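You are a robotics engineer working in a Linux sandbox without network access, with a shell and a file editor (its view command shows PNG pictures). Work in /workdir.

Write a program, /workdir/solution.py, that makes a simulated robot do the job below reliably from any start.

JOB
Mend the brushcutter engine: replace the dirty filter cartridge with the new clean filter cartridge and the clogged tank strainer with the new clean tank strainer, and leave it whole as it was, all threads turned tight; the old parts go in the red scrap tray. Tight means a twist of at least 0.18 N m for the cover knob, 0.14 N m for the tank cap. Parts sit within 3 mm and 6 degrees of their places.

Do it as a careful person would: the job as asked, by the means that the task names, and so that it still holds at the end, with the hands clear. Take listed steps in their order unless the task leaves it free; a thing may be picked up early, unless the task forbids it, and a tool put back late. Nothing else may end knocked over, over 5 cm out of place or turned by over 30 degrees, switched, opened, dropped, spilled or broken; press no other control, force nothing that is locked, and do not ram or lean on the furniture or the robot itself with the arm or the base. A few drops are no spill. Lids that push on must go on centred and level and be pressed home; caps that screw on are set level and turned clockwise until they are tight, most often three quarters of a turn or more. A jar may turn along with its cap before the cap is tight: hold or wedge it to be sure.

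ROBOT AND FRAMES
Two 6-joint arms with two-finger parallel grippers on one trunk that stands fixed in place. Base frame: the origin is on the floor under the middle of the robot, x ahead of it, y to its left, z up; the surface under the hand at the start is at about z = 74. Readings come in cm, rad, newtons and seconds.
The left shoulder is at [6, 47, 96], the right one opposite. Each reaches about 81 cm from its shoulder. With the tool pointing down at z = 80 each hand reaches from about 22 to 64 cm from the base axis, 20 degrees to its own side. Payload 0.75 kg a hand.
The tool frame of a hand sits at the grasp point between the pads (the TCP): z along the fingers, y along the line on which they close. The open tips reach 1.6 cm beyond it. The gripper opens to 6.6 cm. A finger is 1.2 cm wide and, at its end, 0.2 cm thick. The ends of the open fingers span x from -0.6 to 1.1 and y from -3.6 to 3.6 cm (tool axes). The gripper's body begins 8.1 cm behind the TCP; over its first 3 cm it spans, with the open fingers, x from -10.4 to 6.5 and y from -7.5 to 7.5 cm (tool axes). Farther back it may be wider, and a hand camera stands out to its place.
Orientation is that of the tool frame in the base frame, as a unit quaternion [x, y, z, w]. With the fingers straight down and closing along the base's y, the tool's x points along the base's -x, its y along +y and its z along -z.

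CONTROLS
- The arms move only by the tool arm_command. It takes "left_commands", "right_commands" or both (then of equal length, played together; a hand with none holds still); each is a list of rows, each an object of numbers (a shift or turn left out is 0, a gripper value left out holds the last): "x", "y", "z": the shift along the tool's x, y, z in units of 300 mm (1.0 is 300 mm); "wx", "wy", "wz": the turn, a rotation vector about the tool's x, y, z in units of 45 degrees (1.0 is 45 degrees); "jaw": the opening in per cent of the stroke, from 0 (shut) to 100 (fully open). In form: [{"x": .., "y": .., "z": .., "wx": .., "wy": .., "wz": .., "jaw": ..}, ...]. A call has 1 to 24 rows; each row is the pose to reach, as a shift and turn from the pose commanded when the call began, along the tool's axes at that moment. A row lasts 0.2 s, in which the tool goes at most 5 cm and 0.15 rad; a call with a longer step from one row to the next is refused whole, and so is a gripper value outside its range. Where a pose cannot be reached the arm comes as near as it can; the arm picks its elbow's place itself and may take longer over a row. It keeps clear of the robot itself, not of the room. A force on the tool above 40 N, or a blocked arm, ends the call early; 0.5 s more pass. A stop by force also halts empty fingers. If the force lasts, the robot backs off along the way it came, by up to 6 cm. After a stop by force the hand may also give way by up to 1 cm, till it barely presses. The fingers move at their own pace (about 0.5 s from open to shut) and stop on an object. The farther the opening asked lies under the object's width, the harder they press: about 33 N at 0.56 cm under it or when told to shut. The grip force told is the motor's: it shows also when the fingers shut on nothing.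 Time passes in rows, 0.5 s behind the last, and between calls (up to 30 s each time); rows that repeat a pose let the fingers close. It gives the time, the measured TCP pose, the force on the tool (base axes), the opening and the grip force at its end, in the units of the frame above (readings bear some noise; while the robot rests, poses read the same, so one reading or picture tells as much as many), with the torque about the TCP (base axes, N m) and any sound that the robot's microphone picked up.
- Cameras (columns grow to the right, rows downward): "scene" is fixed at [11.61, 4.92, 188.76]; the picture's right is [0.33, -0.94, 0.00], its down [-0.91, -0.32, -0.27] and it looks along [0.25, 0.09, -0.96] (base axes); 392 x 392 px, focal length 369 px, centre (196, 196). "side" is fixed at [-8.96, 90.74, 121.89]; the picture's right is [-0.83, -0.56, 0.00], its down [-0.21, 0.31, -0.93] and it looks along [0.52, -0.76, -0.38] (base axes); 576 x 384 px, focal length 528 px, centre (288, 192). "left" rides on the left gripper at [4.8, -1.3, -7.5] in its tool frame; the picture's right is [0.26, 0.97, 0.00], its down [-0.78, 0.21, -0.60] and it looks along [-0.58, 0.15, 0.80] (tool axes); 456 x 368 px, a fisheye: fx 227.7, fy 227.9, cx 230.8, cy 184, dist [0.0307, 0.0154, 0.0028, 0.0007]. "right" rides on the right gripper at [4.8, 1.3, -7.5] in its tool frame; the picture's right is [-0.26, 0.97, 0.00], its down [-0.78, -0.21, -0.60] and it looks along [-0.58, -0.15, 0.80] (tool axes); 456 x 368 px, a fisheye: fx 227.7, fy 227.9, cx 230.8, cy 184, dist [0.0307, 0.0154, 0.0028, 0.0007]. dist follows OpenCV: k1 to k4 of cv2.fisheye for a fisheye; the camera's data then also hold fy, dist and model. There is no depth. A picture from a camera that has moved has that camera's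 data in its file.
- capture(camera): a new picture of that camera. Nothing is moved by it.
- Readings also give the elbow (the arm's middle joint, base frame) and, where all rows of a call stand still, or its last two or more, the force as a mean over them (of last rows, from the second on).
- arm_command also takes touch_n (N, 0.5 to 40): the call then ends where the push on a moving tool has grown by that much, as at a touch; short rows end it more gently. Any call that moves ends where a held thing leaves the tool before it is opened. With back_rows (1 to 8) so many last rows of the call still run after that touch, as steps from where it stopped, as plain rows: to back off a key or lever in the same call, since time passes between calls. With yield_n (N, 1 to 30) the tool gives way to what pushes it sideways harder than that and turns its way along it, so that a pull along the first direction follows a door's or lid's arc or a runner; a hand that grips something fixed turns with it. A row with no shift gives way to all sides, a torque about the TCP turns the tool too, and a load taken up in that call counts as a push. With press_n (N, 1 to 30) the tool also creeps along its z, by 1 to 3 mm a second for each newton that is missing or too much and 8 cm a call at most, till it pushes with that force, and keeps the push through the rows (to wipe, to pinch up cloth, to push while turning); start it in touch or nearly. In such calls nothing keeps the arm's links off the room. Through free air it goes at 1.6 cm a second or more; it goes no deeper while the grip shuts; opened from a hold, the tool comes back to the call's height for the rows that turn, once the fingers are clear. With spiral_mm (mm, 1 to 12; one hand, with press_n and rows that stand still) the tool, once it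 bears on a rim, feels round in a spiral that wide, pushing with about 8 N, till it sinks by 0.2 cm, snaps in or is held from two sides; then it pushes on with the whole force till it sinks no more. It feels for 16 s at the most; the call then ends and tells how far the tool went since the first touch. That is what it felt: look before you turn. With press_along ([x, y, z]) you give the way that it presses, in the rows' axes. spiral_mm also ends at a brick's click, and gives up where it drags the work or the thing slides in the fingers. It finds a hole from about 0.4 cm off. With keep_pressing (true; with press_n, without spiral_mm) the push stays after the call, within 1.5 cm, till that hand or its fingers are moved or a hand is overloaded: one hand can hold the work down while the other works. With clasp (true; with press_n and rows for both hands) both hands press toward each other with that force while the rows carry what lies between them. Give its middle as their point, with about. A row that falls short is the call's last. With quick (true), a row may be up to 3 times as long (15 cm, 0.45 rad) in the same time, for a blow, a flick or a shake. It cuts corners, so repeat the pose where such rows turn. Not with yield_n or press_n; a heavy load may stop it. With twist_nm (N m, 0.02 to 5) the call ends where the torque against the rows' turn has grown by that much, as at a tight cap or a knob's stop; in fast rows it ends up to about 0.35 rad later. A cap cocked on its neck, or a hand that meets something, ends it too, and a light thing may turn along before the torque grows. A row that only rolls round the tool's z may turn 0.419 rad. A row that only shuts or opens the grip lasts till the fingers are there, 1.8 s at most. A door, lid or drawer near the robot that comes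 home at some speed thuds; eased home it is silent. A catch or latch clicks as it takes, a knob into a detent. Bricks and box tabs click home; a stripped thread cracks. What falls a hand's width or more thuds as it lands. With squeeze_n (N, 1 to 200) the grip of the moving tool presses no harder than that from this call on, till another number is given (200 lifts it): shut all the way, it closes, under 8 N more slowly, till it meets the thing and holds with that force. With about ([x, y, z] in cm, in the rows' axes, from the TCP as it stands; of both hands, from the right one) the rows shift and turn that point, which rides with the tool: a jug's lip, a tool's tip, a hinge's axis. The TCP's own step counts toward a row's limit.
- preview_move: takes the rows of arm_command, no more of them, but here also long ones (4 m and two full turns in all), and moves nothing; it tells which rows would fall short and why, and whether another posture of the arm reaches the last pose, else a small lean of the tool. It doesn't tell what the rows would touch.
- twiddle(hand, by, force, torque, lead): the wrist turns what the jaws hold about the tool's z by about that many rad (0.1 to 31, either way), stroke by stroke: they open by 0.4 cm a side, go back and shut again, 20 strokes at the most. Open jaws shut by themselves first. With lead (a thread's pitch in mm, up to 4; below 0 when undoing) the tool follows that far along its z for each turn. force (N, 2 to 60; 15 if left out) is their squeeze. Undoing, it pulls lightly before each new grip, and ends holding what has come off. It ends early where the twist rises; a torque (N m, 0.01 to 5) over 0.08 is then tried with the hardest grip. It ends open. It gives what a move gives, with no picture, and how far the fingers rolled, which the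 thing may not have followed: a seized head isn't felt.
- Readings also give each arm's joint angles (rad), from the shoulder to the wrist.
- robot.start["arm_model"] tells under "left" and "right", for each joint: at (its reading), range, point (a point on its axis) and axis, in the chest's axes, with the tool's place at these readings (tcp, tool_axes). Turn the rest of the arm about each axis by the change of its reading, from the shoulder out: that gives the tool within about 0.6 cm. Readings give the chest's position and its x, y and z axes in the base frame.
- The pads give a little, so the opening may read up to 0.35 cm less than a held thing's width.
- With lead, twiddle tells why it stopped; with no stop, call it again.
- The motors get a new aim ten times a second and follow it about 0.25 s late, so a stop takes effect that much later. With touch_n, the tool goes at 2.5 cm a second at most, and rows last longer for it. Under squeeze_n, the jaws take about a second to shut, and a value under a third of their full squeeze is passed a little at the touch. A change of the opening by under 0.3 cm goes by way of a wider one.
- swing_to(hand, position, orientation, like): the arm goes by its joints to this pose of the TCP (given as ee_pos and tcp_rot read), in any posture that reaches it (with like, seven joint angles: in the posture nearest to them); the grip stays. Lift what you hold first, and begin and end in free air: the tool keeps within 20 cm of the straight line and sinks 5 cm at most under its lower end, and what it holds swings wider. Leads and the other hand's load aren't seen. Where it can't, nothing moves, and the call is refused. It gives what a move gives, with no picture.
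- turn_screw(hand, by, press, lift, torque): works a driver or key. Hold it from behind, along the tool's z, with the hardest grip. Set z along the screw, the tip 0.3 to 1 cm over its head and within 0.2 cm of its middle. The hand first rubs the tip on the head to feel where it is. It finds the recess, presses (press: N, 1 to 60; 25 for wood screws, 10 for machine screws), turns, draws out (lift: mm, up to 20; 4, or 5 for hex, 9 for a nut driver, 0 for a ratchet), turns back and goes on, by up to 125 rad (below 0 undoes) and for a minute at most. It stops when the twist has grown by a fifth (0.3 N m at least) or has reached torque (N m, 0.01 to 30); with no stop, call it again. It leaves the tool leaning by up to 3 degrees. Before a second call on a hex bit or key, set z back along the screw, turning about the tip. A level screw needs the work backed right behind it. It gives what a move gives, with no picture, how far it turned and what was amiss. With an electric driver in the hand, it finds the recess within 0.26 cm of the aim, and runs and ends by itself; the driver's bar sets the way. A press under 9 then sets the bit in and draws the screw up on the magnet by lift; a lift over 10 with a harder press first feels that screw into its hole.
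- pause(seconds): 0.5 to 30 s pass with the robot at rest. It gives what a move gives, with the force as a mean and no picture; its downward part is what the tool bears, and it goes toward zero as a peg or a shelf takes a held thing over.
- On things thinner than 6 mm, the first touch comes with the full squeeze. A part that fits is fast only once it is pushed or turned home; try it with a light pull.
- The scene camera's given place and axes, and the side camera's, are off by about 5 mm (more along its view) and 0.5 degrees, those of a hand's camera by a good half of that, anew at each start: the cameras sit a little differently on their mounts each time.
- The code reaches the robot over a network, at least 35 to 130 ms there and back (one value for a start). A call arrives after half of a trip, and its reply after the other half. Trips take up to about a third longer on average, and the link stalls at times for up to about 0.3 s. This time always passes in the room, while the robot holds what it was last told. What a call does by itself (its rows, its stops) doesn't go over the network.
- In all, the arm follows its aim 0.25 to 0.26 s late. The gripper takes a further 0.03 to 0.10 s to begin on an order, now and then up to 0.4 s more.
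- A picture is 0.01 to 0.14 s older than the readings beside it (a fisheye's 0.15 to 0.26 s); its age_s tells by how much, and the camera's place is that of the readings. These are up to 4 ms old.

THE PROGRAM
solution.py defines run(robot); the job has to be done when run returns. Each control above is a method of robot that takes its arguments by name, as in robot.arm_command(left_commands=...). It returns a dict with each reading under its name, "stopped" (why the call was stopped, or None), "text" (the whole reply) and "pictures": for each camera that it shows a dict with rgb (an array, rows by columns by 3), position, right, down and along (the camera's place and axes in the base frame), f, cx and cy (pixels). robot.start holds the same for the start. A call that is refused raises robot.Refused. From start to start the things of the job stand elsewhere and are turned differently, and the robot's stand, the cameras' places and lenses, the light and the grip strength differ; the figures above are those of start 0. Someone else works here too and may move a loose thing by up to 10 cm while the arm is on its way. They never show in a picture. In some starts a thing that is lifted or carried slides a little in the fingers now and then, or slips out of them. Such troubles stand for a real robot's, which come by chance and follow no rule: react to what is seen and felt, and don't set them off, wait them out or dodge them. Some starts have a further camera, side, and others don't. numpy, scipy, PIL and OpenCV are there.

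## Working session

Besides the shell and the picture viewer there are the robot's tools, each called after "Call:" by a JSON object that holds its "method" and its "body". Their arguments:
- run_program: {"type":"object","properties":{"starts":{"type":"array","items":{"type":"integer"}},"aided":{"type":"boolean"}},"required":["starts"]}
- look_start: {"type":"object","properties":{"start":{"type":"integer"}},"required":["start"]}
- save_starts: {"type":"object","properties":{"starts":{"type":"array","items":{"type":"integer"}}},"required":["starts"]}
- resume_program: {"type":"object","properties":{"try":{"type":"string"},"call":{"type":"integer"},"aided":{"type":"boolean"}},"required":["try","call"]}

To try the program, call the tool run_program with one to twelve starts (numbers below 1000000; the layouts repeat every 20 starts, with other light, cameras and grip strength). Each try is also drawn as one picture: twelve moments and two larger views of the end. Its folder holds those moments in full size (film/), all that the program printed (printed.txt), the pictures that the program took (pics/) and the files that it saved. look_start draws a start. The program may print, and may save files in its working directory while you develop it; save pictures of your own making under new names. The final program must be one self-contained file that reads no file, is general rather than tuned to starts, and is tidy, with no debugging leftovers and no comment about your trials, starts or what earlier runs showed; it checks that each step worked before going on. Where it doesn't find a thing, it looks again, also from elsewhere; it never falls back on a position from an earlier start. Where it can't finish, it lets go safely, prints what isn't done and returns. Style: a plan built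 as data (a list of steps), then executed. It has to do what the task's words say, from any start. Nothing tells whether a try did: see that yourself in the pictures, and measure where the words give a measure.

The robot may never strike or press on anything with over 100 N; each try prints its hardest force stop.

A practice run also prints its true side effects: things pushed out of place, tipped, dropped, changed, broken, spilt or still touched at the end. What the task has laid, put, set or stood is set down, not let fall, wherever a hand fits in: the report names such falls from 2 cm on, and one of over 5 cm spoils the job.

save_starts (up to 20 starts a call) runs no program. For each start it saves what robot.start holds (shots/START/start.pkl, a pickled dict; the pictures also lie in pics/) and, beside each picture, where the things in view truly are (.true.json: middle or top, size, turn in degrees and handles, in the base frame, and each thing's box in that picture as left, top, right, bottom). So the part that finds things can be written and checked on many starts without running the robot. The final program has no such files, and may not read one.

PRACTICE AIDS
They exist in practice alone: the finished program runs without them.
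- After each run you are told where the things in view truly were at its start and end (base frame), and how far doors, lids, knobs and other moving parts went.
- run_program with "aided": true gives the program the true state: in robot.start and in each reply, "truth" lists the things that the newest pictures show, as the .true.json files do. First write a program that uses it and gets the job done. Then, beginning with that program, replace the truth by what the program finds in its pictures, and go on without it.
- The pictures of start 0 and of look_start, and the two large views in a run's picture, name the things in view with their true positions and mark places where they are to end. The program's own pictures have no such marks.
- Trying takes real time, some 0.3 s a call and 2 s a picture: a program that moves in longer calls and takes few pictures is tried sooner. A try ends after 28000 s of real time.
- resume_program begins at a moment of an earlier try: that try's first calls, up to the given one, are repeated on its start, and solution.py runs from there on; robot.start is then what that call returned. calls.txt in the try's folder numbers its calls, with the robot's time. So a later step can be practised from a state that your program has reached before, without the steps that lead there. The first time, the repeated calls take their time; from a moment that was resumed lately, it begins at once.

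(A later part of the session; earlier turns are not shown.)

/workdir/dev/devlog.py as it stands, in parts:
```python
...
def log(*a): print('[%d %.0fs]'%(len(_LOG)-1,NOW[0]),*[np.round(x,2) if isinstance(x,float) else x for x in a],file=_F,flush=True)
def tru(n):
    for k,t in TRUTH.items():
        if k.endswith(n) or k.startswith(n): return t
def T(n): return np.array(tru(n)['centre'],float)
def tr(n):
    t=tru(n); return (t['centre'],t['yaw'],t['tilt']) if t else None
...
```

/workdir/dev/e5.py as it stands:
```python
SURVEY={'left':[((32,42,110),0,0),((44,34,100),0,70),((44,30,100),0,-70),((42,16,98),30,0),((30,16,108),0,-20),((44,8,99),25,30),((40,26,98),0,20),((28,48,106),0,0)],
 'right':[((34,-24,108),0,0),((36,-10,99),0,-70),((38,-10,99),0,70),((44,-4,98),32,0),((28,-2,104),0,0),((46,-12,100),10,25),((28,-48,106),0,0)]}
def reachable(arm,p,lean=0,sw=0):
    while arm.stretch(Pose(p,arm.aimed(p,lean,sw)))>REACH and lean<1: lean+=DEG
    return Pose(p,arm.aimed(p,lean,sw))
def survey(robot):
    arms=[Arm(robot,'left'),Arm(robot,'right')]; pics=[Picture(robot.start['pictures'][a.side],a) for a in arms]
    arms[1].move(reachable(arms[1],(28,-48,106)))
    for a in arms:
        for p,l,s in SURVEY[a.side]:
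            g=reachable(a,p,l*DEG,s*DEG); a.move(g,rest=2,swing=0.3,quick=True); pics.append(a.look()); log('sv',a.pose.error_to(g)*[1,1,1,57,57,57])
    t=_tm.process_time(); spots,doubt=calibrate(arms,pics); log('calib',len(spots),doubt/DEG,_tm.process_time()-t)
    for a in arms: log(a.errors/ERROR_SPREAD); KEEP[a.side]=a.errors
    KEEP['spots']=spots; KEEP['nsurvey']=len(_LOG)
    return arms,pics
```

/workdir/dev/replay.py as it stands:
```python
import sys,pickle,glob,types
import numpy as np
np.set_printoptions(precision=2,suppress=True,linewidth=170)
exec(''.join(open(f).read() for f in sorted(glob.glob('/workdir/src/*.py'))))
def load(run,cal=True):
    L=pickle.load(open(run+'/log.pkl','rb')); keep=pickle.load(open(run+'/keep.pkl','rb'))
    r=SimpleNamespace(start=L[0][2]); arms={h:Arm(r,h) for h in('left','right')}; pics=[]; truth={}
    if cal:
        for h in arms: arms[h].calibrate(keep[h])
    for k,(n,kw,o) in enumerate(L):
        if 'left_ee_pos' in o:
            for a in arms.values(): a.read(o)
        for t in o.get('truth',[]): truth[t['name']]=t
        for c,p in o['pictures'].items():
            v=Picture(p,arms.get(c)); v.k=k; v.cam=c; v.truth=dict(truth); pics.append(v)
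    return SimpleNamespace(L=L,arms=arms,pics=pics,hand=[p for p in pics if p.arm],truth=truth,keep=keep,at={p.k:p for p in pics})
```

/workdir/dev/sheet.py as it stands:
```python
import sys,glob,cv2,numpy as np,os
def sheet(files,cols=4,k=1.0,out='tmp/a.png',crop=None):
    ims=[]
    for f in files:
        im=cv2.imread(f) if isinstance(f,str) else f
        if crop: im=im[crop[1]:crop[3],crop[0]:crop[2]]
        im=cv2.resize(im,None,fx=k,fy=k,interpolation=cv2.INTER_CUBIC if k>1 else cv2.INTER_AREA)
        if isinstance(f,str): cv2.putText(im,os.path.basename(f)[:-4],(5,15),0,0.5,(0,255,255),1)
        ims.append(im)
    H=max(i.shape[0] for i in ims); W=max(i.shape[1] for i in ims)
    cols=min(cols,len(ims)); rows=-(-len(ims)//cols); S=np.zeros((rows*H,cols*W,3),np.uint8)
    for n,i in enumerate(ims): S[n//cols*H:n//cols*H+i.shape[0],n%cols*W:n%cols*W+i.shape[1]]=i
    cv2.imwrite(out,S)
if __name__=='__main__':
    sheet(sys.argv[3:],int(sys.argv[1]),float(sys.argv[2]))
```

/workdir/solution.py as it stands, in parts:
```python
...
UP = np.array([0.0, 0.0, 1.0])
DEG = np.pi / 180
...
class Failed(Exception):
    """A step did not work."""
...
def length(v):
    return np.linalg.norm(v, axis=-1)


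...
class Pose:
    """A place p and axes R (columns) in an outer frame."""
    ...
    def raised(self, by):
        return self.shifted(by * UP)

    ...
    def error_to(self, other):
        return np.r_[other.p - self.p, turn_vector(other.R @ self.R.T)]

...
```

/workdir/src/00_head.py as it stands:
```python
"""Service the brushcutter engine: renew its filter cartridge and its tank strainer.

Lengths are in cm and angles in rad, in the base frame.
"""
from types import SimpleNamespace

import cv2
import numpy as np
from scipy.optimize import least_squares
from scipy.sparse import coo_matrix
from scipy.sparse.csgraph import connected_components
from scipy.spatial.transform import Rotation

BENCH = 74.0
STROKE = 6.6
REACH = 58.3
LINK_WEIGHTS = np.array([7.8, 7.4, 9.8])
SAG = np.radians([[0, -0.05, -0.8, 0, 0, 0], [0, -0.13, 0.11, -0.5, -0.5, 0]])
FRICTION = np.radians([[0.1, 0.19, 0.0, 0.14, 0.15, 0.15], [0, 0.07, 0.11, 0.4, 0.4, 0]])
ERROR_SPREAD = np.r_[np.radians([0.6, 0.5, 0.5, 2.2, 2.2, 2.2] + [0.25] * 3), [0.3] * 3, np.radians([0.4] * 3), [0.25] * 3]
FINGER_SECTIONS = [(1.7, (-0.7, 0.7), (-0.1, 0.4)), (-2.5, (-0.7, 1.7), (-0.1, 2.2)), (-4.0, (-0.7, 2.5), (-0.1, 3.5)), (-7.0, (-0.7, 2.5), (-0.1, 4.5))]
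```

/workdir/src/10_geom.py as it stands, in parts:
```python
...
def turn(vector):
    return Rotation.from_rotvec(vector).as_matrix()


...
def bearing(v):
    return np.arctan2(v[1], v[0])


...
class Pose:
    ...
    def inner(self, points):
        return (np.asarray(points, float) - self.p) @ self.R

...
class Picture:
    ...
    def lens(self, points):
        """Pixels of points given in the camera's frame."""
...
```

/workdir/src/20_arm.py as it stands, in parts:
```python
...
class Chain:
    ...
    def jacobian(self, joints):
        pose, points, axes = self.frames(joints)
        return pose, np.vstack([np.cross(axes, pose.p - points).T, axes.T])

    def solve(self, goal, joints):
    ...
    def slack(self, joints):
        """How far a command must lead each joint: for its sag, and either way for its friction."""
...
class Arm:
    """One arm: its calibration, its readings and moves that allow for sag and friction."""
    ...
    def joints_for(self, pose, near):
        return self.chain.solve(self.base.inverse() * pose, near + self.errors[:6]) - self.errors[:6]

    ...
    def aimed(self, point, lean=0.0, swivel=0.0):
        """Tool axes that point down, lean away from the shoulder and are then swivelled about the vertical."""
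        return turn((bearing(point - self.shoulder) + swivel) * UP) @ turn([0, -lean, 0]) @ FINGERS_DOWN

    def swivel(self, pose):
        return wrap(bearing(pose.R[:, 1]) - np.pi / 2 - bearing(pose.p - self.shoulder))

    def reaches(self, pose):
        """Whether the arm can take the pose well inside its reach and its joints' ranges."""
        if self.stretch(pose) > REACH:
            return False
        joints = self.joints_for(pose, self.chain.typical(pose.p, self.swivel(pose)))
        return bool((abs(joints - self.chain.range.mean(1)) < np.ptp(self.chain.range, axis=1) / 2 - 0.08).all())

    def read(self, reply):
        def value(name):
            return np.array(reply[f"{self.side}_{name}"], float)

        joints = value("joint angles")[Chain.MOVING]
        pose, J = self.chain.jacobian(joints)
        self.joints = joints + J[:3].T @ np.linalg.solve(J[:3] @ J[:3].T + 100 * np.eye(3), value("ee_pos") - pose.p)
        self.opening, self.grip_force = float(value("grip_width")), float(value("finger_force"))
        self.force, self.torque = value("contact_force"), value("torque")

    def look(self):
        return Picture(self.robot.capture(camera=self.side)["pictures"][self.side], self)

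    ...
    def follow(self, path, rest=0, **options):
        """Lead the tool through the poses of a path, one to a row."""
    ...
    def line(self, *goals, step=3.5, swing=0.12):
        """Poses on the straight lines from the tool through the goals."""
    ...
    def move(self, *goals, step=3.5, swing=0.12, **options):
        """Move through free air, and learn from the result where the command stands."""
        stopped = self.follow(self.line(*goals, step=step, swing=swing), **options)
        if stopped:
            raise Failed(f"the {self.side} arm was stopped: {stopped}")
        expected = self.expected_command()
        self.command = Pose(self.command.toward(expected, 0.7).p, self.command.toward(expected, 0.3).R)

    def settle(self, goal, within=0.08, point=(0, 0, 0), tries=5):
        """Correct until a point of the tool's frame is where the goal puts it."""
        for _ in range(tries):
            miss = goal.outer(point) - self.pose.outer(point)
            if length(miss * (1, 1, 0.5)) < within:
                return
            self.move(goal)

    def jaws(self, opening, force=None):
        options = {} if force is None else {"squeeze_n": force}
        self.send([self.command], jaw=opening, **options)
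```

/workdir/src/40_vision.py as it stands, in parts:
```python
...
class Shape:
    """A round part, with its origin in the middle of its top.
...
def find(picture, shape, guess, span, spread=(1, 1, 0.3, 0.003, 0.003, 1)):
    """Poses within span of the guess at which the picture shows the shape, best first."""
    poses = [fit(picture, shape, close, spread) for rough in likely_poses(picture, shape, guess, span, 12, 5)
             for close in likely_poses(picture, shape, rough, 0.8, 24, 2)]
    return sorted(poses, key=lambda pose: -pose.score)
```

```bash
cd /workdir && python - <<'E'
s=open('src/20_arm.py').read()
a=s.index('    def reaches('); b=s.index('    def read(')
s=s[:a]+'''    def reaches(self, *path):
        """Whether the arm takes the poses with its wrist bent, well inside its reach and its joints' ranges."""
        if max(map(self.stretch, path)) > REACH:
            return False
        hand = self.chain.axes[0, 2]
        joints = np.array([hand * bearing(path[0].p - self.shoulder), 0.5, 1.4, 0, 1.2, -hand * self.swivel(path[0])])
        for pose in path:
            joints = self.joints_for(pose, joints)
            if joints[4] < WRIST_BEND or ((self.chain.range - joints[:, None]) * (-1, 1)).min() < 0.08:
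                return False
        return True

'''+s[b:]
open('src/20_arm.py','w').write(s)
h=open('src/00_head.py').read().replace('REACH = 58.3\n','REACH = 58.3\nWRIST_BEND = 0.25\n')
open('src/00_head.py','w').write(h)
E
cat > dev/e6.py <<'E'
SH={'knob':Shape([(1.46,0),(0.29,0),(1.55,-0.2)],0.1),'cap':Shape([(2.6,-0.25),(2.4,0),(2.6,-3)]),'cover':Shape([(3.22,-1.65),(3.62,-2.05),(1.82,0),(1.82,-1.5)]),
 'cart':Shape([(2.7,0),(0.97,0)]),'str':Shape([(1.75,0),(1.32,0)])}
def top(n): c=T(n); c[2]=tru(n)['foot_top_z'][1]; return c
def P(a,p,l=0,s=0): p=np.array(p,float); return Pose(p,a.aimed(p,l*DEG,s*DEG))
def go(a,g,h=99,**k):
    a.move(Pose([*a.pose.p[:2],max(h,a.pose.p[2])],a.pose.R),Pose([*g.p[:2],max(h,g.p[2])],g.R),g,rest=1,**k)
def see(a,sh,c,span=2,sp=(1,1,0.3,.003,.003,1)):
    f=find(a.look(),SH[sh],Pose(c),span,sp)
    log('see',sh,*((f[0].p,f[0].score,f[0].R[:2,2]/DEG) if f else ())); return f[0].p if f and f[0].score>0.4 else np.array(c)
def views(a,c,l):
    for d,ll,s in((4,l,0),(7,l,40),(7,l,-40),(5,l+25,0)):
        g=P(a,c,ll,s)*Pose((0,0,-d))
        if a.reaches(g): a.move(g,rest=1); a.look()
def down(a,g):
    for d in(1.0,0.4,0): a.move(g*Pose((0,0,-d)),step=1)
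    a.settle(g,0.1,tries=2); log('down',a.pose.error_to(g)[:3])
def unscrew(a,n,sh,c,l,S,up):
    go(a,P(a,c,l)*Pose((0,0,-4))); c=see(a,sh,c); t=c+up*UP
    a.move(P(a,t,l,-S)*Pose((0,0,-3)),swing=0.3,quick=True); down(a,P(a,t,l,-S)); w=tru(n)['size'][0]
    for k in range(14):
        a.jaws(0,25); z0=a.pose.p[2]; log('grip',a.opening,a.grip_force,a.pose.p-t,a.torque,tr(n))
        for s in np.linspace(-S,S,3)[1:]:
            a.move(P(a,t+0.15*UP,l,s)); log('  turned',s,a.pose.p-t,a.force,a.torque,tr(n),tr('filter cover') if sh=='knob' else '',tr('brushcutter'))
        z1=a.pose.p[2]; a.follow(a.line(P(a,t+1.0*UP,l,S),step=0.3)); log('lift',a.pose.p[2]-z1,a.force,tr(n))
        if a.pose.p[2]-z1>0.45: break
        a.follow(a.line(P(a,t,l,S),step=0.3)); a.jaws(w+1.2); a.look(); a.move(P(a,t,l,-S),swing=0.3,quick=True)
    else: raise Failed('stuck')
    a.move(P(a,t+4*UP,l,S),step=0.5); log('out',tr(n),tr('brushcutter'),a.opening); a.move(P(a,t+4*UP,l,0),rest=1); see(a,sh,c+4*UP,1,(1,1,.5,.1,.1,1)); return c
def park(a,n,xy,h,up,l):
    p=np.array([*xy,BENCH+h+up]); g=next(P(a,p,l,s) for s in(0,30,-30,60,-60,90,-90) if a.reaches(P(a,p,l,s)))
    go(a,g.raised(2),h=max(97,a.pose.p[2])); a.look(); a.move(g.raised(0.4),step=0.5); a.follow(a.line(g.raised(-0.3),step=0.3)); log('set',a.pose.p-g.p,tr(n)); a.jaws(6.6); a.move(g*Pose((0,0,-4)),rest=1); a.look(); a.move(g.raised(12),rest=1); a.look(); log('parked',tr(n))
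def pull(a,n,sh,c,l,up,by):
    go(a,P(a,c,l)*Pose((0,0,-4))); views(a,c,l); a.move(P(a,c,l)*Pose((0,0,-4)),rest=1); c=see(a,sh,c); g=P(a,c+up*UP,l); down(a,g); a.jaws(0,20); log('grip',a.opening); a.look()
    for d in(0.7,2,by): a.move(g.raised(d),step=0.6,rest=1); log('pull',a.pose.p-g.p,a.force,tr(n),tr('brushcutter'))
    see(a,sh,c+by*UP,1,(1,1,.5,.1,.1,1))
def main(robot):
    (L,R),pics=survey(robot); robot.capture(camera='scene')
    c=top('cover knob'); a=min((L,R),key=lambda a:length(c-a.shoulder)); sg=1 if a is L else -1
    l=next(l for l in(0,10,20,25,30,35) if a.reaches(P(a,c+7*UP,l))); S=max(s for s in range(10,100,10) if a.reaches(P(a,c+4*UP,l,s)) and a.reaches(P(a,c+4*UP,l,-s))); log(a.side,l,S)
    spots=[(28,2),(28,-8),(28,12)] if c[0]>44 else [(55,-5),(54,-14),(26,-14)]
    try:
        c=unscrew(a,'cover knob','knob',c,l,S,0.25); park(a,'cover knob',spots[0],1.8,0.25,l)
        c[2]=89.6; pull(a,'filter cover','cover',c,l,0.45,8); park(a,'filter cover',spots[1],6.1,0.45,l)
        c[2]=87.5; go(a,P(a,c,l)*Pose((0,0,-6))); views(a,c,l); log(TRUTH.keys(),tru('dirty')); c[2]=top('dirty')[2]
        pull(a,'dirty','cart',c,l,-0.2,8); park(a,'dirty',spots[2],3.4,-0.2,l)
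        c[2]=86; go(a,P(a,c,l)*Pose((0,0,-8))); views(a,c,l)
    except Failed as e: log('FAILED',e); a.jaws(6.6)
    go(a,P(a,(30,48*sg,106)))
    c=unscrew(L,'tank cap','cap',top('tank cap'),0,60,0.3); park(L,'tank cap',(27,22) if c[0]>40 else (50,20),3,0.3,0)
    c[2]=85; go(L,P(L,c+4*UP)); views(L,c,0); log(TRUTH.keys(),tru('clogged'))
E
cat src/*.py dev/devlog.py dev/e5.py dev/e6.py > solution.py; python -c "import solution"; rm -f dev.txt
```

```text
(no output)
```

Call:
{"method": "run_program", "body": {"starts": [0,4,9], "aided": true}}

```text
start 0: the program ran to its end; ended at 188 s after 129 calls; force stops 0; side effects: none; picture: runs/007_start0/film.png
truly, at the start (base frame, cm): brushcutter engine middle [37.3, 7.6, 83.1], turned -86.0 degrees; clean filter cartridge middle [50.4, 30.7, 75.7], turned -38.0 degrees; clean tank strainer middle [25.0, 42.4, 76.1], turned 33.0 degrees; filter cover middle [38.1, -2.4, 86.5], turned -86.0 degrees; cover knob middle [38.1, -2.4, 90.5], turned -86.0 degrees; tank cap middle [35.0, 18.0, 84.1], turned -86.0 degrees; engine scrap top [44.4, -21.7, 74.4], turned -117.0 degrees; red scrap tray middle [44.4, -21.7, 75.5], turned -117.0 degrees; service parts tray middle [37.5, 34.0, 74.6], turned -90.0 degrees
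truly, at the end (base frame, cm): brushcutter engine middle [38.6, 8.1, 83.1], turned -80.0 degrees; clean filter cartridge middle [50.4, 30.7, 75.7], turned -38.0 degrees; clean tank strainer middle [25.0, 42.4, 76.1], turned 33.0 degrees; filter cover middle [40.3, -1.7, 86.5], turned -38.0 degrees; cover knob middle [40.4, -1.7, 90.5], turned -80.0 degrees; tank cap middle [49.9, 20.2, 75.5], turned -15.0 degrees; clogged tank strainer middle [35.2, 18.1, 82.9], turned -80.0 degrees; engine scrap top [44.4, -21.7, 74.4], turned -117.0 degrees; service parts tray middle [37.5, 34.0, 74.6], turned -90.0 degrees; engine service leaflet middle [70.0, 34.3, 87.3], turned -84.0 degrees; red scrap tray middle [44.4, -21.7, 75.5], turned -117.0 degrees

start 4: the program crashed; ended at 232 s after 161 calls; force stops 1, the hardest at 40 N; side effects: engine cap is still touched; picture: runs/007_start4/film.png
truly, at the start (base frame, cm): brushcutter engine middle [47.0, 11.0, 83.1], turned -101.0 degrees; clean filter cartridge middle [29.9, 33.3, 75.7], turned 11.0 degrees; clean tank strainer middle [30.9, 42.5, 76.1], turned -117.0 degrees; filter cover middle [45.1, 1.2, 86.5], turned -101.0 degrees; cover knob middle [45.1, 1.2, 90.5], turned -101.0 degrees; tank cap middle [47.5, 21.6, 84.1], turned -101.0 degrees; engine scrap top [47.6, -20.6, 74.4], turned -84.0 degrees
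truly, at the end (base frame, cm): brushcutter engine middle [46.3, 12.4, 85.9], turned -88.0 degrees; clean filter cartridge middle [29.9, 33.3, 75.7], turned 11.0 degrees; clean tank strainer middle [30.9, 42.5, 76.1], turned -117.0 degrees; filter cover middle [47.1, 2.0, 88.0], turned -35.0 degrees; cover knob middle [47.6, 1.6, 91.9], turned -151.0 degrees; tank cap middle [44.7, 22.6, 89.0], turned -168.0 degrees; engine scrap top [47.6, -20.6, 74.4], turned -84.0 degrees; service parts tray middle [45.0, 40.6, 74.6], turned -83.0 degrees; engine service leaflet middle [74.6, 39.2, 87.3], turned -87.0 degrees
Traceback (most recent call last):
  File "solution.py", line 596, in run
    try: (globals().get('main') or _run)(Spy(robot))
         ~~~~~~~~~~~~~~~~~~~~~~~~~~~~~~~^^^^^^^^^^^^
  File "solution.py", line 661, in main
    c=unscrew(L,'tank cap','cap',top('tank cap'),0,60,0.3); park(L,'tank cap',(27,22) if c[0]>40 else (50,20),3,0.3,0)
                                                            ~~~~^^^^^^^^^^^^^^^^^^^^^^^^^^^^^^^^^^^^^^^^^^^^^^^^^^^^^^
  File "solution.py", line 643, in park
    go(a,g.raised(2),h=max(97,a.pose.p[2])); a.look(); a.move(g.raised(0.4),step=0.5); a.follow(a.line(g.raised(-0.3),step=0.3)); log('set',a.pose.p-g.p,tr(n)); a.jaws(6.6); a.move(g*Pose((0,0,-4)),rest=1); a.look(); a.move(g.raised(12),rest=1); a.look(); log('parked',tr(n))
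    ~~^^^^^^^^^^^^^^^^^^^^^^^^^^^^^^^^^^^^^
  File "solution.py", line 618, in go
    a.move(Pose([*a.pose.p[:2],max(h,a.pose.p[2])],a.pose.R),Pose([*g.p[:2],max(h,g.p[2])],g.R),g,rest=1,**k)
    ~~~~~~^^^^^^^^^^^^^^^^^^^^^^^^^^^^^^^^^^^^^^^^^^^^^^^^^^^^^^^^^^^^^^^^^^^^^^^^^^^^^^^^^^^^^^^^^^^^^^^^^^^
  File "solution.py", line 338, in move
    raise Failed(f"the {self.side} arm was stopped: {stopped}")
<run_path>.Failed: the left arm was stopped: stopped in row 6 (left hand): the force on the tool passed its limit at 40 N (the readings are from after the stop); the commanded pose is now the measured one

start 9: the program crashed; ended at 142 s after 93 calls; force stops 1, the hardest at 40 N; side effects: engine cap is still touched; picture: runs/007_start9/film.png
truly, at the start (base frame, cm): brushcutter engine middle [48.1, 6.3, 83.1], turned -82.0 degrees; clean filter cartridge middle [41.5, 42.5, 76.1], turned 87.0 degrees; clean tank strainer middle [32.0, 23.3, 76.1], turned -174.0 degrees; filter cover middle [49.6, -3.6, 86.5], turned -82.0 degrees; cover knob middle [49.6, -3.6, 90.5], turned -82.0 degrees; tank cap middle [45.1, 16.5, 84.1], turned -82.0 degrees; engine scrap top [39.3, -22.8, 74.4], turned -112.0 degrees; red scrap tray middle [39.3, -22.8, 75.5], turned -112.0 degrees; service parts tray middle [37.6, 38.0, 74.6], turned -77.0 degrees
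truly, at the end (base frame, cm): brushcutter engine middle [46.4, 8.5, 85.5], turned -78.0 degrees; clean filter cartridge middle [41.5, 42.5, 76.1], turned 87.0 degrees; clean tank strainer middle [30.9, 26.3, 75.6], turned 78.0 degrees; filter cover middle [48.7, -1.6, 87.6], turned -77.0 degrees; cover knob middle [49.2, -2.0, 91.5], turned 23.0 degrees; tank cap middle [42.9, 18.2, 88.4], turned 97.0 degrees; engine scrap top [39.3, -22.8, 74.4], turned -112.0 degrees; service parts tray middle [37.6, 38.0, 74.6], turned -77.0 degrees; engine service leaflet middle [72.9, 32.3, 87.3], turned -98.0 degrees; red scrap tray middle [39.3, -22.8, 75.5], turned -112.0 degrees
Traceback (most recent call last):
  File "solution.py", line 596, in run
    try: (globals().get('main') or _run)(Spy(robot))
         ~~~~~~~~~~~~~~~~~~~~~~~~~~~~~~~^^^^^^^^^^^^
  File "solution.py", line 661, in main
    c=unscrew(L,'tank cap','cap',top('tank cap'),0,60,0.3); park(L,'tank cap',(27,22) if c[0]>40 else (50,20),3,0.3,0)
                                                            ~~~~^^^^^^^^^^^^^^^^^^^^^^^^^^^^^^^^^^^^^^^^^^^^^^^^^^^^^^
  File "solution.py", line 643, in park
    go(a,g.raised(2),h=max(97,a.pose.p[2])); a.look(); a.move(g.raised(0.4),step=0.5); a.follow(a.line(g.raised(-0.3),step=0.3)); log('set',a.pose.p-g.p,tr(n)); a.jaws(6.6); a.move(g*Pose((0,0,-4)),rest=1); a.look(); a.move(g.raised(12),rest=1); a.look(); log('parked',tr(n))
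    ~~^^^^^^^^^^^^^^^^^^^^^^^^^^^^^^^^^^^^^
  File "solution.py", line 618, in go
    a.move(Pose([*a.pose.p[:2],max(h,a.pose.p[2])],a.pose.R),Pose([*g.p[:2],max(h,g.p[2])],g.R),g,rest=1,**k)
    ~~~~~~^^^^^^^^^^^^^^^^^^^^^^^^^^^^^^^^^^^^^^^^^^^^^^^^^^^^^^^^^^^^^^^^^^^^^^^^^^^^^^^^^^^^^^^^^^^^^^^^^^^
  File "solution.py", line 338, in move
    raise Failed(f"the {self.side} arm was stopped: {stopped}")
<run_path>.Failed: the left arm was stopped: stopped in row 6 (left hand): the force on the tool passed its limit at 40 N (the readings are from after the stop); the commanded pose is now the measured one
```

```bash
cd /workdir && for s in 0 9; do echo == $s; grep -v '] sv' runs/007_start$s/dev.txt | cut -c1-210 | sed -n 4,60p; done
```

```text
== 0
[32 39s] right 10 80
[34 50s] see knob [37.63 -2.   91.2 ] 0.69 [0.01 0.  ]
[38 54s] down [0.03 0.02 0.01]
[39 56s] grip 3.19 22.5 [-0.07 -0.16 -0.08] [ 0.09 -0.13  0.07] ([38.1, -2.4, 90.5], -86.0, 0)
[40 59s]   turned 0.0 [-0.16 -0.4  -0.04] [-4.7 -7.2  0.8] [-0.15 -0.36 -0.04] ([38.1, -2.4, 90.5], -13.0, 0) ([38.2, -2.4, 86.5], -63.0, 0) ([37.3, 7.6, 83.1], -86.0, 0)
[41 62s]   turned 80.0 [ 0.64 -0.41 -0.02] [ -7.2 -13.5   1. ] [-0.24 -0.07 -0.04] ([38.5, -2.4, 90.5], 66.0, 0) ([38.5, -2.3, 86.5], -42.0, 0) ([37.6, 7.6, 83.1], -85.0, 0)
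[42 63s] lift 0.3 [ 5.7  2.5 -9.7] ([38.4, -2.2, 90.8], 66.0, 1)
[47 70s] grip 2.41 23.0 [-0.53  0.52  0.27] [-0.06  0.01 -0.11] ([39.0, -2.3, 90.5], -73.0, 0)
[48 73s]    !! {'stopped': 'stopped in row 12 (right hand): the held thing left the tool; the commanded pose is now the measured one', 'stopped in row 12 (right hand)': 'the held thing left the tool; the comman
[48 73s] FAILED the right arm was stopped: stopped in row 12 (right hand): the held thing left the tool; the commanded pose is now the measured one
[52 82s] see cap [35.   18.15 85.45] 0.74 [ 0.   -0.03]
[56 86s] down [ 0.05  0.08 -0.01]
[57 87s] grip 5.09 23.3 [-0.08 -0.05 -0.11] [ 0.17  0.22 -0.04] ([35.4, 17.9, 84.1], -80.0, 0)
[58 90s]   turned 0.0 [-0.06 -0.05 -0.02] [  2.1  -2.6 -13.4] [-0.04 -0.4  -0.05] ([35.4, 17.9, 84.2], -21.0, 0)  ([38.7, 7.8, 83.1], -80.0, 0)
[59 92s]   turned 60.0 [-0.05 -0.    0.06] [  1.3  -1.7 -11.6] [-0.19 -0.25 -0.03] ([35.4, 17.9, 84.2], 40.0, 0)  ([38.7, 7.8, 83.1], -80.0, 0)
[60 93s] lift 0.05 [  0.3  -2.9 -19.4] ([35.0, 18.1, 84.2], 40.0, 0)
[65 99s] grip 5.1 22.2 [-0.48 -0.12  0.08] [0.04 0.09 0.  ] ([35.1, 18.1, 84.2], 45.0, 0)
[66 101s]   turned 0.0 [-0.18 -0.05  0.15] [-3.7  1.6  0. ] [-0.28  0.43 -0.02] ([35.1, 18.1, 84.3], 105.0, 0)  ([38.5, 8.1, 83.1], -79.0, 0)
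[67 103s]   turned 60.0 [-0.04  0.25  0.15] [-6.6  6.6  4.5] [-0.31  0.02 -0.07] ([35.1, 18.1, 84.4], 165.0, 0)  ([38.5, 8.1, 83.1], -79.0, 0)
[68 104s] lift 0.2 [ -0.3   0.4 -17.6] ([35.0, 18.1, 84.5], 166.0, 0)
[73 110s] grip 4.96 23.1 [-0.61 -0.4   0.05] [ 0.1   0.21 -0.05] ([35.0, 18.1, 84.4], 175.0, 0)
[74 112s]   turned 0.0 [-0.05 -0.26  0.11] [ 0.3 -0.9 -7.9] [-0.39  0.11 -0.03] ([35.0, 18.1, 84.5], -124.0, 0)  ([38.5, 8.1, 83.1], -79.0, 0)
[75 115s]   turned 60.0 [0.16 0.32 0.19] [-3.3  2.9 -4.6] [-0.57 -0.32 -0.03] ([35.0, 18.1, 84.5], -64.0, 0)  ([38.5, 8.1, 83.1], -79.0, 0)
[76 116s] lift 0.11 [  0.   -0.1 -16.7] ([34.8, 18.1, 84.6], -63.0, 0)
[81 121s] grip 5.06 23.0 [-0.67 -0.22 -0.13] [-0.06 -0.16  0.04] ([34.9, 18.1, 84.5], -83.0, 0)
[82 124s]   turned 0.0 [-0.35 -0.09 -0.07] [-4.5  1.6 -6.2] [-0.26  0.27  0.  ] ([34.9, 18.1, 84.6], -23.0, 0)  ([38.4, 8.1, 83.1], -79.0, 0)
[83 126s]   turned 60.0 [-0.16  0.24 -0.01] [-7.2  6.  -6.9] [-0.43 -0.04 -0.03] ([34.9, 18.1, 84.6], 35.0, 0)  ([38.4, 8.1, 83.1], -79.0, 0)
[84 127s] lift 0.29 [ -0.8  -1.6 -19.5] ([35.0, 18.0, 84.9], 36.0, 1)
[89 133s] grip 4.95 22.9 [-0.42 -0.33  0.17] [-0.01  0.17  0.06] ([35.2, 18.2, 84.6], 30.0, 0)
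[90 135s]   turned 0.0 [ 0.18 -0.16  0.24] [ 4.2 -4.4  0. ] [-0.38  0.5  -0.03] ([35.2, 18.2, 84.7], 90.0, 0)  ([38.6, 8.2, 83.1], -80.0, 0)
[91 138s]   turned 60.0 [0.38 0.45 0.29] [0.8 2.1 0. ] [-0.55 -0.29 -0.12] ([35.2, 18.2, 84.8], 150.0, 0)  ([38.6, 8.2, 83.1], -80.0, 0)
[92 139s] lift 0.03 [  1.8  -0.4 -15.5] ([34.9, 18.2, 84.8], 151.0, 0)
[97 144s] grip 4.96 22.8 [-0.63 -0.22 -0.13] [0.29 0.26 0.05] ([34.9, 18.1, 84.8], 152.0, 0)
[98 146s]   turned 0.0 [-0.25 -0.09 -0.04] [ -1.4   1.2 -10.5] [-0.5   0.21  0.02] ([34.9, 18.1, 84.8], -148.0, 0)  ([38.4, 8.1, 83.1], -79.0, 0)
[99 149s]   turned 60.0 [-0.13  0.33  0.05] [-5.1  4.1 -9.8] [-0.53 -0.01 -0.04] ([34.9, 18.1, 84.9], -89.0, 0)  ([38.4, 8.1, 83.1], -79.0, 0)
[100 150s] lift 0.33 [ -0.7   0.9 -17.6] ([34.9, 18.0, 85.2], -88.0, 1)
[105 156s] grip 4.95 22.5 [-0.32 -0.17  0.12] [0.18 0.22 0.07] ([35.2, 18.2, 84.9], -87.0, 0)
[106 158s]   turned 0.0 [ 0.09 -0.05  0.17] [ 0.7 -1.4 -0.5] [0.09 0.14 0.04] ([35.2, 18.1, 84.9], -27.0, 1)  ([38.6, 8.1, 83.1], -80.0, 0)
[107 160s]   turned 60.0 [0.16 0.29 0.18] [-0.1  0.5 -0.3] [-0.04 -0.08 -0.01] ([35.2, 18.1, 84.9], 33.0, 1)  ([38.6, 8.1, 83.1], -80.0, 0)
[108 162s] lift 0.76 [ 0.5  0.2 -1.9] ([35.2, 17.7, 85.7], 33.0, 1)
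[109 163s] out ([35.1, 17.6, 88.8], 33.0, 1) ([38.6, 8.1, 83.1], -80.0, 0) 4.95
[111 166s] see cap [34.67 18.37 90.24] 0.72 [ 0.27 -0.5 ]
[115 172s] set [-0.04 -0.08 -0.26] ([50.0, 19.8, 76.0], -14.0, 0)
[120 176s] parked ([49.9, 20.2, 75.5], -15.0, 0)
[129 188s] dict_keys(['brushcutter engine', 'clean filter cartridge', 'clean tank strainer', 'filter cover', 'cover knob', 'tank cap', 'engine scrap', 'red scrap tray', 'service parts tray', 'engine service lea
== 9
[32 41s] right 25 40
[34 50s] see knob [49.71 -3.74 91.29] 0.64 [-0.02 -0.02]
[40 56s] down [0.06 0.07 0.22]
[41 58s] grip 3.33 21.7 [-0.16 -0.   -0.14] [ 0.16  0.04 -0.03] ([49.6, -3.6, 90.5], -82.0, 0)
[42 60s]   turned 0.0 [-0.1  -0.03 -0.07] [4.4 4.6 0.1] [-0.17  0.15 -0.04] ([49.6, -3.6, 90.5], -42.0, 0) ([49.6, -3.6, 86.5], -81.0, 0) ([48.1, 6.3, 83.1], -82.0, 0)
[43 62s]   turned 40.0 [-0.09 -0.08 -0.07] [-9.  -7.7  0. ] [-0.06 -0.25 -0.07] ([49.6, -3.6, 90.5], -1.0, 0) ([49.5, -3.6, 86.5], -81.0, 0) ([48.1, 6.3, 83.1], -82.0, 0)
[44 63s] lift 0.52 [ -6.2  -3.1 -16.3] ([49.3, -3.4, 90.9], 0.0, 1)
[45 66s]    !! {'stopped': 'stopped in row 8 (right hand): the held thing left the tool; the commanded pose is now the measured one', 'stopped in row 8 (right hand)': 'the held thing left the tool; the commande
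[45 66s] FAILED the right arm was stopped: stopped in row 8 (right hand): the held thing left the tool; the commanded pose is now the measured one
[49 75s] see cap [45.33 16.06 85.53] 0.84 [0.02 0.01]
[53 80s] down [ 0.04 -0.04  0.03]
[54 81s] grip 4.92 23.2 [-0.04  0.07 -0.24] [-0.06  0.06  0.  ] ([45.1, 16.2, 84.1], -82.0, 0)
[55 84s]   turned 0.0 [-0.11  0.05 -0.19] [ -2.    0.6 -10.1] [-0.1  -0.13 -0.03] ([45.1, 16.2, 84.2], -22.0, 0)  ([48.0, 6.0, 83.1], -82.0, 0)
[56 86s]   turned 60.0 [-0.16 -0.05 -0.08] [ -2.2  -0.3 -11.7] [-0.33  0.06 -0.01] ([45.0, 16.2, 84.2], 37.0, 0)  ([48.0, 6.0, 83.1], -82.0, 0)
[57 88s] lift 0.14 [ -0.7  -1.5 -19.5] ([44.8, 16.2, 84.4], 38.0, 0)
[62 93s] grip 5.06 22.7 [-0.21 -0.27  0.34] [-0.19 -0.24  0.02] ([44.9, 16.3, 84.2], 43.0, 0)
[63 96s]   turned 0.0 [ 0.07 -0.14  0.39] [ 4.1 -3.7  3.5] [-0.02  0.19 -0.04] ([44.9, 16.3, 84.3], 103.0, 0)  ([47.9, 6.1, 83.1], -82.0, 0)
[64 98s]   turned 60.0 [0.17 0.19 0.36] [-3.3  3.4 13.2] [ 0.08 -0.05 -0.1 ] ([44.9, 16.3, 84.4], 162.0, 0)  ([47.9, 6.1, 83.1], -82.0, 0)
[65 99s] lift 0.03 [  0.6   0.8 -14.5] ([44.8, 16.3, 84.4], 162.0, 0)
[70 105s] grip 5.08 22.3 [-0.26 -0.18 -0.28] [-0.16  0.03  0.04] ([44.9, 16.3, 84.4], 166.0, 0)
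[71 107s]   turned 0.0 [-0.07 -0.1  -0.19] [ 2.7 -2.6 -6.1] [-0.24  0.13 -0.02] ([44.8, 16.3, 84.4], -134.0, 0)  ([47.9, 6.1, 83.1], -82.0, 0)
[72 110s]   turned 60.0 [-0.02  0.13 -0.1 ] [ 0.9 -1.6 -8.7] [-0.2  -0.17 -0.03] ([44.8, 16.3, 84.5], -74.0, 0)  ([47.9, 6.1, 83.1], -82.0, 0)
[73 111s] lift 0.06 [  2.2  -2.  -18.2] ([44.6, 16.3, 84.5], -74.0, 0)
[78 117s] grip 5.05 22.6 [-0.54 -0.4   0.33] [0.05 0.16 0.01] ([44.6, 16.3, 84.5], -76.0, 0)
[79 119s]   turned 0.0 [-0.11 -0.2   0.37] [ 1.1 -2.5  9.5] [ 0.07  0.2  -0.04] ([44.6, 16.3, 84.6], -16.0, 0)  ([47.7, 6.2, 83.1], -81.0, 0)
[80 122s]   turned 60.0 [0.16 0.33 0.39] [-4.5  5.1 12.3] [ 0.3   0.04 -0.14] ([44.6, 16.3, 84.6], 39.0, 0)  ([47.7, 6.2, 83.1], -81.0, 0)
[81 123s] lift 0.01 [  0.4   0.6 -13.6] ([44.6, 16.3, 84.6], 40.0, 0)
[86 129s] grip 4.96 22.6 [-0.52 -0.07 -0.62] [-0.06 -0.19  0.  ] ([44.6, 16.3, 84.6], 41.0, 0)
[87 131s]   turned 0.0 [-0.51  0.   -0.53] [ -0.7  -0.4 -14.9] [-0.06 -0.02 -0.04] ([44.5, 16.3, 84.7], 100.0, 0)  ([47.6, 6.2, 83.2], -81.0, 0)
[88 134s]   turned 60.0 [-0.25  0.09 -0.11] [ -6.3   3.7 -16.9] [ 0.   -0.02 -0.1 ] ([44.7, 16.3, 85.1], 160.0, 1)  ([47.8, 6.1, 83.3], -81.0, 1)
[89 135s] lift 0.58 [  1.1  -1.9 -17.3] ([44.9, 16.1, 85.6], 160.0, 2)
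[90 137s] out ([44.6, 16.2, 86.8], 159.0, 5) ([47.6, 6.2, 84.3], -82.0, 5) 4.95
[92 140s] see cap [44.29 16.71 89.35] 0.49 [-5.99 -0.36]
[93 142s]    !! {'stopped': 'stopped in row 6 (left hand): the force on the tool passed its limit at 40 N (the readings are from after the stop); the commanded pose is now the measured one', 'stops so far': '1,
```

```bash
cd /workdir && cat > tmp/t.py <<'E'
import sys,time; sys.path.insert(0,'dev')
from replay import *
run=sys.argv[1]; h=sys.argv[2]; k0,k1=int(sys.argv[3]),int(sys.argv[4])
L=pickle.load(open(run+'/log.pkl','rb')); a=Arm(SimpleNamespace(start=L[0][2]),h); cmd=a.command; last=a.joints
for k,(n,kw,o) in enumerate(L):
    if h+'_commands' not in kw: continue
    w=kw[h+'_commands'][-1]; cmd=cmd*Pose(np.array([w['x'],w['y'],w['z']])*30,turn(np.array([w['wx'],w['wy'],w['wz']])*np.pi/4)); a.read(o)
    if o['stopped']: cmd=a.chain.pose(a.joints)
    q=a.chain.solve(cmd,a.joints); pose,J=a.chain.jacobian(a.joints); sag,fr=a.chain.slack(a.joints)
    if k0<=k<=k1: print(k,len(kw[h+'_commands']),'dp',cmd.p-pose.p,'F',a.force,'lead',(q-a.joints-sag)/DEG,'tau',-J.T@np.r_[a.force/100,a.torque],'mv',np.sign(np.round((a.joints-last)/DEG/0.1)).astype(int))
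    last=a.joints
    if k==k1: print('sag',sag/DEG,'fr',fr/DEG)
E
python tmp/t.py runs/007_start0 left 50 84 | cut -c1-190; python tmp/t.py runs/007_start0 left 104 120 | cut -c1-190
```

```text
51 15 dp [-0.07  0.11  0.37] F [1.  0.5 2.8] lead [ 0.04  0.22  0.7  -0.18  0.08 -0.03] tau [ 0.44  1.11  0.8   0.16 -0.    0.01] mv [ 1  1 -1  1 -1 -1]
53 4 dp [ 0.03 -0.08  1.25] F [ 3.3 -3.2 -1.4] lead [ 0.11 -1.07  0.81 -0.14 -0.24 -0.52] tau [ 0.06 -0.27  1.17 -0.05  0.9  -0.03] mv [ 0 -1  1 -1 -1 -1]
54 3 dp [-0.16 -0.04  0.16] F [ 1.  -0.2  1.6] lead [ 0.19  0.45  0.82 -0.01 -0.25 -0.13] tau [ 0.25  0.63  0.61  0.11  0.07 -0.01] mv [ 0  1  1  1 -1 -1]
55 1 dp [-0.13 -0.12  0.13] F [ 0.6 -0.5  1.8] lead [ 0.23  0.63  0.61  0.04 -0.17  0.19] tau [-0.    0.76  0.68  0.06  0.1   0.03] mv [ 0  1  1  0 -1  0]
56 1 dp [-0.08 -0.03  0.15] F [ 0.1 -1.5  2.1] lead [ 0.07  0.58  0.66  0.08 -0.13  0.2 ] tau [-0.45  0.85  0.81 -0.14  0.09  0.04] mv [ 1  1  1  0 -1  1]
57 1 dp [-0.05 -0.05  0.27] F [ 1.  -0.2  5.5] lead [ 0.11  0.52  0.47 -0.02  0.13 -0.08] tau [ 0.2   2.1   1.44  0.07 -0.08  0.03] mv [ 0  1  1  1 -1  1]
58 9 dp [ 0.43 -0.3   1.45] F [  2.1  -2.6 -13.4] lead [-0.12 -0.66 -0.23 -0.02  0.47  0.65] tau [-0.19 -4.92 -1.92  0.21  0.91  0.06] mv [ 0  0 -1  0  1  1]
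59 9 dp [ 0.51 -0.31  1.68] F [  1.3  -1.7 -11.6] lead [-0.09 -0.91 -0.32 -0.26  0.54  0.39] tau [-0.15 -4.29 -1.9   0.03  0.68  0.04] mv [-1 -1  0  1  1  1]
60 4 dp [ 0.94 -0.46  2.55] F [  0.3  -2.9 -19.4] lead [-0.26 -1.82 -0.8  -0.52  0.54 -0.28] tau [-0.73 -7.46 -3.79 -0.36  0.73 -0.01] mv [ 1  1 -1 -1  1  1]
61 2 dp [ 0.75 -0.24  0.87] F [-5.1  3.   3.1] lead [-0.29 -0.06  0.11 -0.5  -0.96  0.11] tau [-0.65  0.43 -1.56  0.01 -1.4   0.03] mv [ 0 -1  1  0 -1 -1]
62 1 dp [ 0.37 -0.32  0.84] F [-0.5  0.3 -0.1] lead [ 0.11 -0.02  0.1  -0.39 -0.35  0.11] tau [ 0.   -0.2  -0.33 -0.1  -0.21 -0.06] mv [-1  0  0 -1 -1  0]
64 7 dp [ 0.3  -0.39  0.58] F [-2.8  2.1  1. ] lead [ 0.18  0.57 -0.28 -0.25  0.05 -0.3 ] tau [-0.19  0.06 -1.01 -0.08 -0.7  -0.02] mv [ 1  0 -1  0 -1 -1]
65 1 dp [ 0.8  -0.22  0.6 ] F [-8.7  6.5  3.9] lead [-0.39  0.51 -0.22 -0.42 -0.7   0.1 ] tau [-0.7   0.43 -3.   -0.28 -2.23 -0.  ] mv [ 1  1 -1  1  1 -1]
66 9 dp [ 0.67 -0.19  0.83] F [-3.7  1.6  0. ] lead [-0.21  0.18 -0.2  -0.61 -0.27  0.49] tau [-0.65 -0.49 -1.47 -0.65 -0.87  0.01] mv [-1  0 -1 -1 -1  1]
67 9 dp [ 0.59 -0.39  0.91] F [-6.6  6.6  4.5] lead [-0.07 -0.01 -0.06 -0.29 -0.68  0.68] tau [-0.06  1.13 -2.03 -0.14 -1.65  0.07] mv [-1  0  0 -1  1  1]
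68 3 dp [ 0.64 -0.74  2.24] F [ -0.3   0.4 -17.6] lead [ 0.13 -1.51 -0.56 -0.08  0.    0.11] tau [-0.   -7.31 -4.64  0.09 -0.1   0.03] mv [ 1  0 -1  0  1  1]
69 2 dp [ 0.26 -0.5   0.39] F [-5.   5.1 13. ] lead [ 0.21  0.46  0.34  0.09 -1.17 -0.19] tau [ 0.01  4.11  0.18  0.05 -1.94  0.01] mv [-1  0  1 -1 -1  0]
70 1 dp [ 0.15 -0.32  0.47] F [-2.4  2.4  1.2] lead [ 0.16  0.34  0.36  0.01 -0.52 -0.19] tau [-0.03  0.07 -1.01  0.05 -0.76  0.03] mv [ 0  1  0  1 -1  0]
72 7 dp [ 0.16 -0.24  0.56] F [-0.7  0.4  0.4] lead [ 0.16  0.28  0.23 -0.2  -0.13 -0.37] tau [-0.11  0.02 -0.24  0.02 -0.22  0.02] mv [ 0  0  0  1 -1 -1]
73 1 dp [0.85 0.1  0.6 ] F [-4.3  1.1  4.6] lead [-0.74  0.29  0.13 -0.48 -0.64 -0.14] tau [-1.02  1.3  -0.42 -0.43 -0.97  0.04] mv [ 1  0  1  1  1 -1]
74 9 dp [ 0.65 -0.11  1.36] F [ 0.3 -0.9 -7.9] lead [-0.26 -0.52 -0.23 -0.67  0.32  0.4 ] tau [-0.2  -3.01 -1.54 -0.33  0.31  0.02] mv [-1  0 -1 -1 -1  1]
75 9 dp [ 0.39 -0.47  1.42] F [-3.3  2.9 -4.6] lead [ 0.23 -0.77  0.04 -0.39 -0.27  0.85] tau [-0.14 -1.72 -2.14 -0.16 -0.27  0.04] mv [-1 -1  0 -1  1  1]
76 3 dp [ 0.44 -0.81  2.24] F [  0.   -0.1 -16.7] lead [ 0.46 -1.47 -0.64 -0.23  0.41 -0.13] tau [ 0.07 -6.51 -3.85 -0.09  0.37 -0.1 ] mv [ 1 -1 -1 -1  1  1]
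77 2 dp [ 0.   -0.49  0.05] F [-4.1  6.5 15. ] lead [ 0.48  0.73  0.67 -0.   -1.35 -0.14] tau [ 0.7   4.98  0.64  0.26 -1.93  0.  ] mv [ 0  1  1  0 -1 -1]
78 1 dp [ 0.09 -0.12  0.33] F [-1.1  0.9  1.6] lead [ 0.04  0.33  0.68 -0.02 -0.59 -0.14] tau [-0.05  0.41 -0.21 -0.06 -0.38 -0.01] mv [ 1  1  0  0 -1  0]
80 7 dp [ 0.39 -0.12  1.37] F [ 0.7 -2.4 -1.4] lead [-0.15 -0.93  0.41 -0.3  -0.09 -0.78] tau [-0.43 -0.26  0.54 -0.27  0.53 -0.06] mv [ 0 -1  1  1 -1 -1]
81 1 dp [ 0.98 -0.09  1.41] F [-4.5  1.4  0.7] lead [-0.63 -0.82  0.13 -0.59 -0.79 -0.21] tau [-0.89  0.01 -1.18 -0.32 -0.68 -0.04] mv [ 1 -1  1  1  1 -1]
82 9 dp [ 1.   -0.25  1.77] F [-4.5  1.6 -6.2] lead [-0.39 -0.98 -0.39 -0.84 -0.18  0.66] tau [-0.87 -3.02 -3.15 -0.62 -0.9  -0.01] mv [-1 -1  0  0 -1  1]
83 9 dp [ 1.04 -0.5   1.89] F [-7.2  6.  -6.9] lead [-0.28 -0.97 -0.66 -0.6  -0.32  0.89] tau [-0.38 -3.48 -4.81 -0.31 -1.56  0.03] mv [-1 -1 -1 -1  1  1]
84 4 dp [ 1.   -0.63  2.6 ] F [ -0.8  -1.6 -19.5] lead [-0.19 -1.74 -0.97 -0.41  0.3   0.36] tau [-0.64 -7.79 -4.54 -0.3   0.31 -0.06] mv [ 1  0 -1 -1  1  1]
sag [ 0.   -0.93 -0.42  0.01 -0.    0.  ] fr [0.1  0.66 0.38 0.14 0.15 0.15]
104 7 dp [ 0.33 -0.24  1.3 ] F [ 0.4 -2.2 -1.5] lead [ 0.01 -0.73  0.27 -0.25 -0.09 -0.19] tau [-0.54 -0.35  0.37 -0.19  0.45  0.01] mv [ 0 -1  0  1 -1 -1]
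105 1 dp [ 0.76 -0.28  1.33] F [-3.9  0.7  1.7] lead [-0.31 -0.68  0.12 -0.38 -0.81 -0.07] tau [-0.88  0.09 -1.02 -0.44 -0.93 -0.08] mv [ 1 -1  1  1  1 -1]
106 9 dp [ 0.43 -0.21  1.35] F [ 0.7 -1.4 -0.5] lead [-0.06 -0.81  0.27 -0.35 -0.19  0.13] tau [-0.17 -0.22  0.24 -0.13  0.13 -0.04] mv [-1 -1  0 -1 -1  1]
107 9 dp [ 0.16 -0.5   1.31] F [-0.1  0.5 -0.3] lead [ 0.33 -0.79  0.31  0.02 -0.3   0.37] tau [ 0.11 -0.08 -0.14  0.08  0.    0.01] mv [-1 -1  1  0  1  1]
108 3 dp [ 0.27 -0.63  1.73] F [ 0.5  0.2 -1.9] lead [ 0.32 -1.05 -0.18  0.06  0.07  0.03] tau [ 0.16 -0.69 -0.34  0.15  0.12  0.05] mv [ 1 -1 -1  0  1  1]
109 7 dp [ 0.35 -0.4   1.67] F [ 1.3 -0.4 -3.6] lead [ 0.04 -0.95 -0.21  0.01 -0.01 -0.38] tau [ 0.27 -1.31 -0.47  0.16  0.34  0.  ] mv [ 1 -1 -1  0  1  1]
110 10 dp [ 0.08 -0.07  1.22] F [ 2.  -3.5 -1.1] lead [ 0.1  -0.84  0.52 -0.25 -0.01 -0.2 ] tau [-0.43 -0.17  1.04 -0.19  0.82 -0.01] mv [-1 -1  1  1  0 -1]
112 15 dp [ 0.02 -0.12  0.39] F [ 0.8 -0.3  1.4] lead [ 0.13  0.63  0.72 -0.1  -0.28 -0.05] tau [ 0.15  0.74  0.53 -0.03  0.04 -0.06] mv [-1  1 -1 -1 -1  0]
114 4 dp [ 0.05 -0.06  0.38] F [ 1.5 -0.7  1.6] lead [ 0.03  0.59  0.83 -0.02 -0.38 -0.13] tau [0.07 1.03 0.89 0.09 0.23 0.03] mv [ 1  1  1  1 -1  0]
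115 3 dp [0.16 0.06 0.36] F [ 0.7 -0.6  1.6] lead [-0.13  0.69  0.67 -0.08 -0.25 -0.03] tau [-0.11  0.9   0.63  0.03  0.08  0.04] mv [ 0  1  1  0 -1 -1]
116 1 dp [0.23 0.07 0.44] F [ 1.3 -1.1  1.9] lead [-0.11  0.63  0.62 -0.3  -0.26  0.03] tau [-0.15  1.3   1.08 -0.02  0.33  0.02] mv [ 0  1  0  1  0 -1]
117 3 dp [ 0.85 -0.32  2.47] F [-1.   0.9 -2.6] lead [-0.09 -1.11 -0.31 -0.3   0.18  0.21] tau [ 0.11 -1.47 -1.07  0.08 -0.2   0.01] mv [ 0 -1 -1 -1  1  1]
119 4 dp [ 0.49 -0.25  2.52] F [-0.2  0.4 -2.4] lead [ 0.07 -1.12 -0.4  -0.32  0.12  0.25] tau [ 0.11 -1.14 -0.67  0.06  0.05  0.01] mv [-1 -1 -1  0  1  0]
```

```bash
cd /workdir && cat > tmp/u.py <<'E'
import sys,time; sys.path.insert(0,'dev')
from replay import *
from sheet import sheet
ims=[]
for run in ['007_start0','007_start4','007_start9','006_start3','006_start7','006_start12']:
  r=load('runs/'+run)
  for h,a in r.arms.items():
    ps=[p for p in r.hand if p.cam==h and p.k<=r.keep['nsurvey']]; m=np.mean([p.colour for p in ps],0).astype(np.uint8); p=ps[1]
    for sg in(-1,1):
        tips=np.array([[-0.6,sg*3.3,1.6],[0,sg*3.3,1.6],[0.6,sg*3.3,1.6]]); u=p.lens(a.mount.inner(tips)); k=6; M=np.array([[k,0,160-k*u[1,0]],[0,k,120-k*u[1,1]]])
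        im=cv2.warpAffine(m[...,::-1].copy(),M,(320,240),flags=cv2.INTER_CUBIC); im=(255*(im/255)**0.6).astype(np.uint8)
        for v in u: cv2.circle(im,tuple((M@np.r_[v,1]).round().astype(int).tolist()),2,(0,255,0),-1)
        ims.append(im)
    print(run,h,a.errors[9:12],a.errors[6:9]/DEG)
sheet(ims,4,1)
E
python tmp/u.py
```

```text
007_start0 left [-0.26 -0.05  0.29] [0.01 0.24 0.  ]
007_start0 right [0.11 0.2  0.01] [-0.26  0.12 -0.  ]
007_start4 left [-0.16  0.14 -0.03] [ 0.04 -0.03 -0.01]
007_start4 right [ 0.25 -0.01 -0.15] [-0.03 -0.29 -0.06]
007_start9 left [ 0.44 -0.07 -0.36] [0.55 0.17 0.01]
007_start9 right [-0.2   0.2   0.18] [ 0.17  0.02 -0.03]
006_start3 left [-0.16 -0.02  0.02] [ 0.09 -0.   -0.06]
006_start3 right [-0.08  0.16  0.59] [ 0.07 -0.09  0.  ]
006_start7 left [-0.18  0.13  0.13] [-0.09  0.24 -0.02]
006_start7 right [0.21 0.06 0.46] [ 0.46 -0.02 -0.02]
006_start12 left [-0.23  0.04  0.24] [-0.12 -0.18 -0.04]
006_start12 right [ 0.23 -0.07 -0.22] [0.26 0.18 0.04]
```

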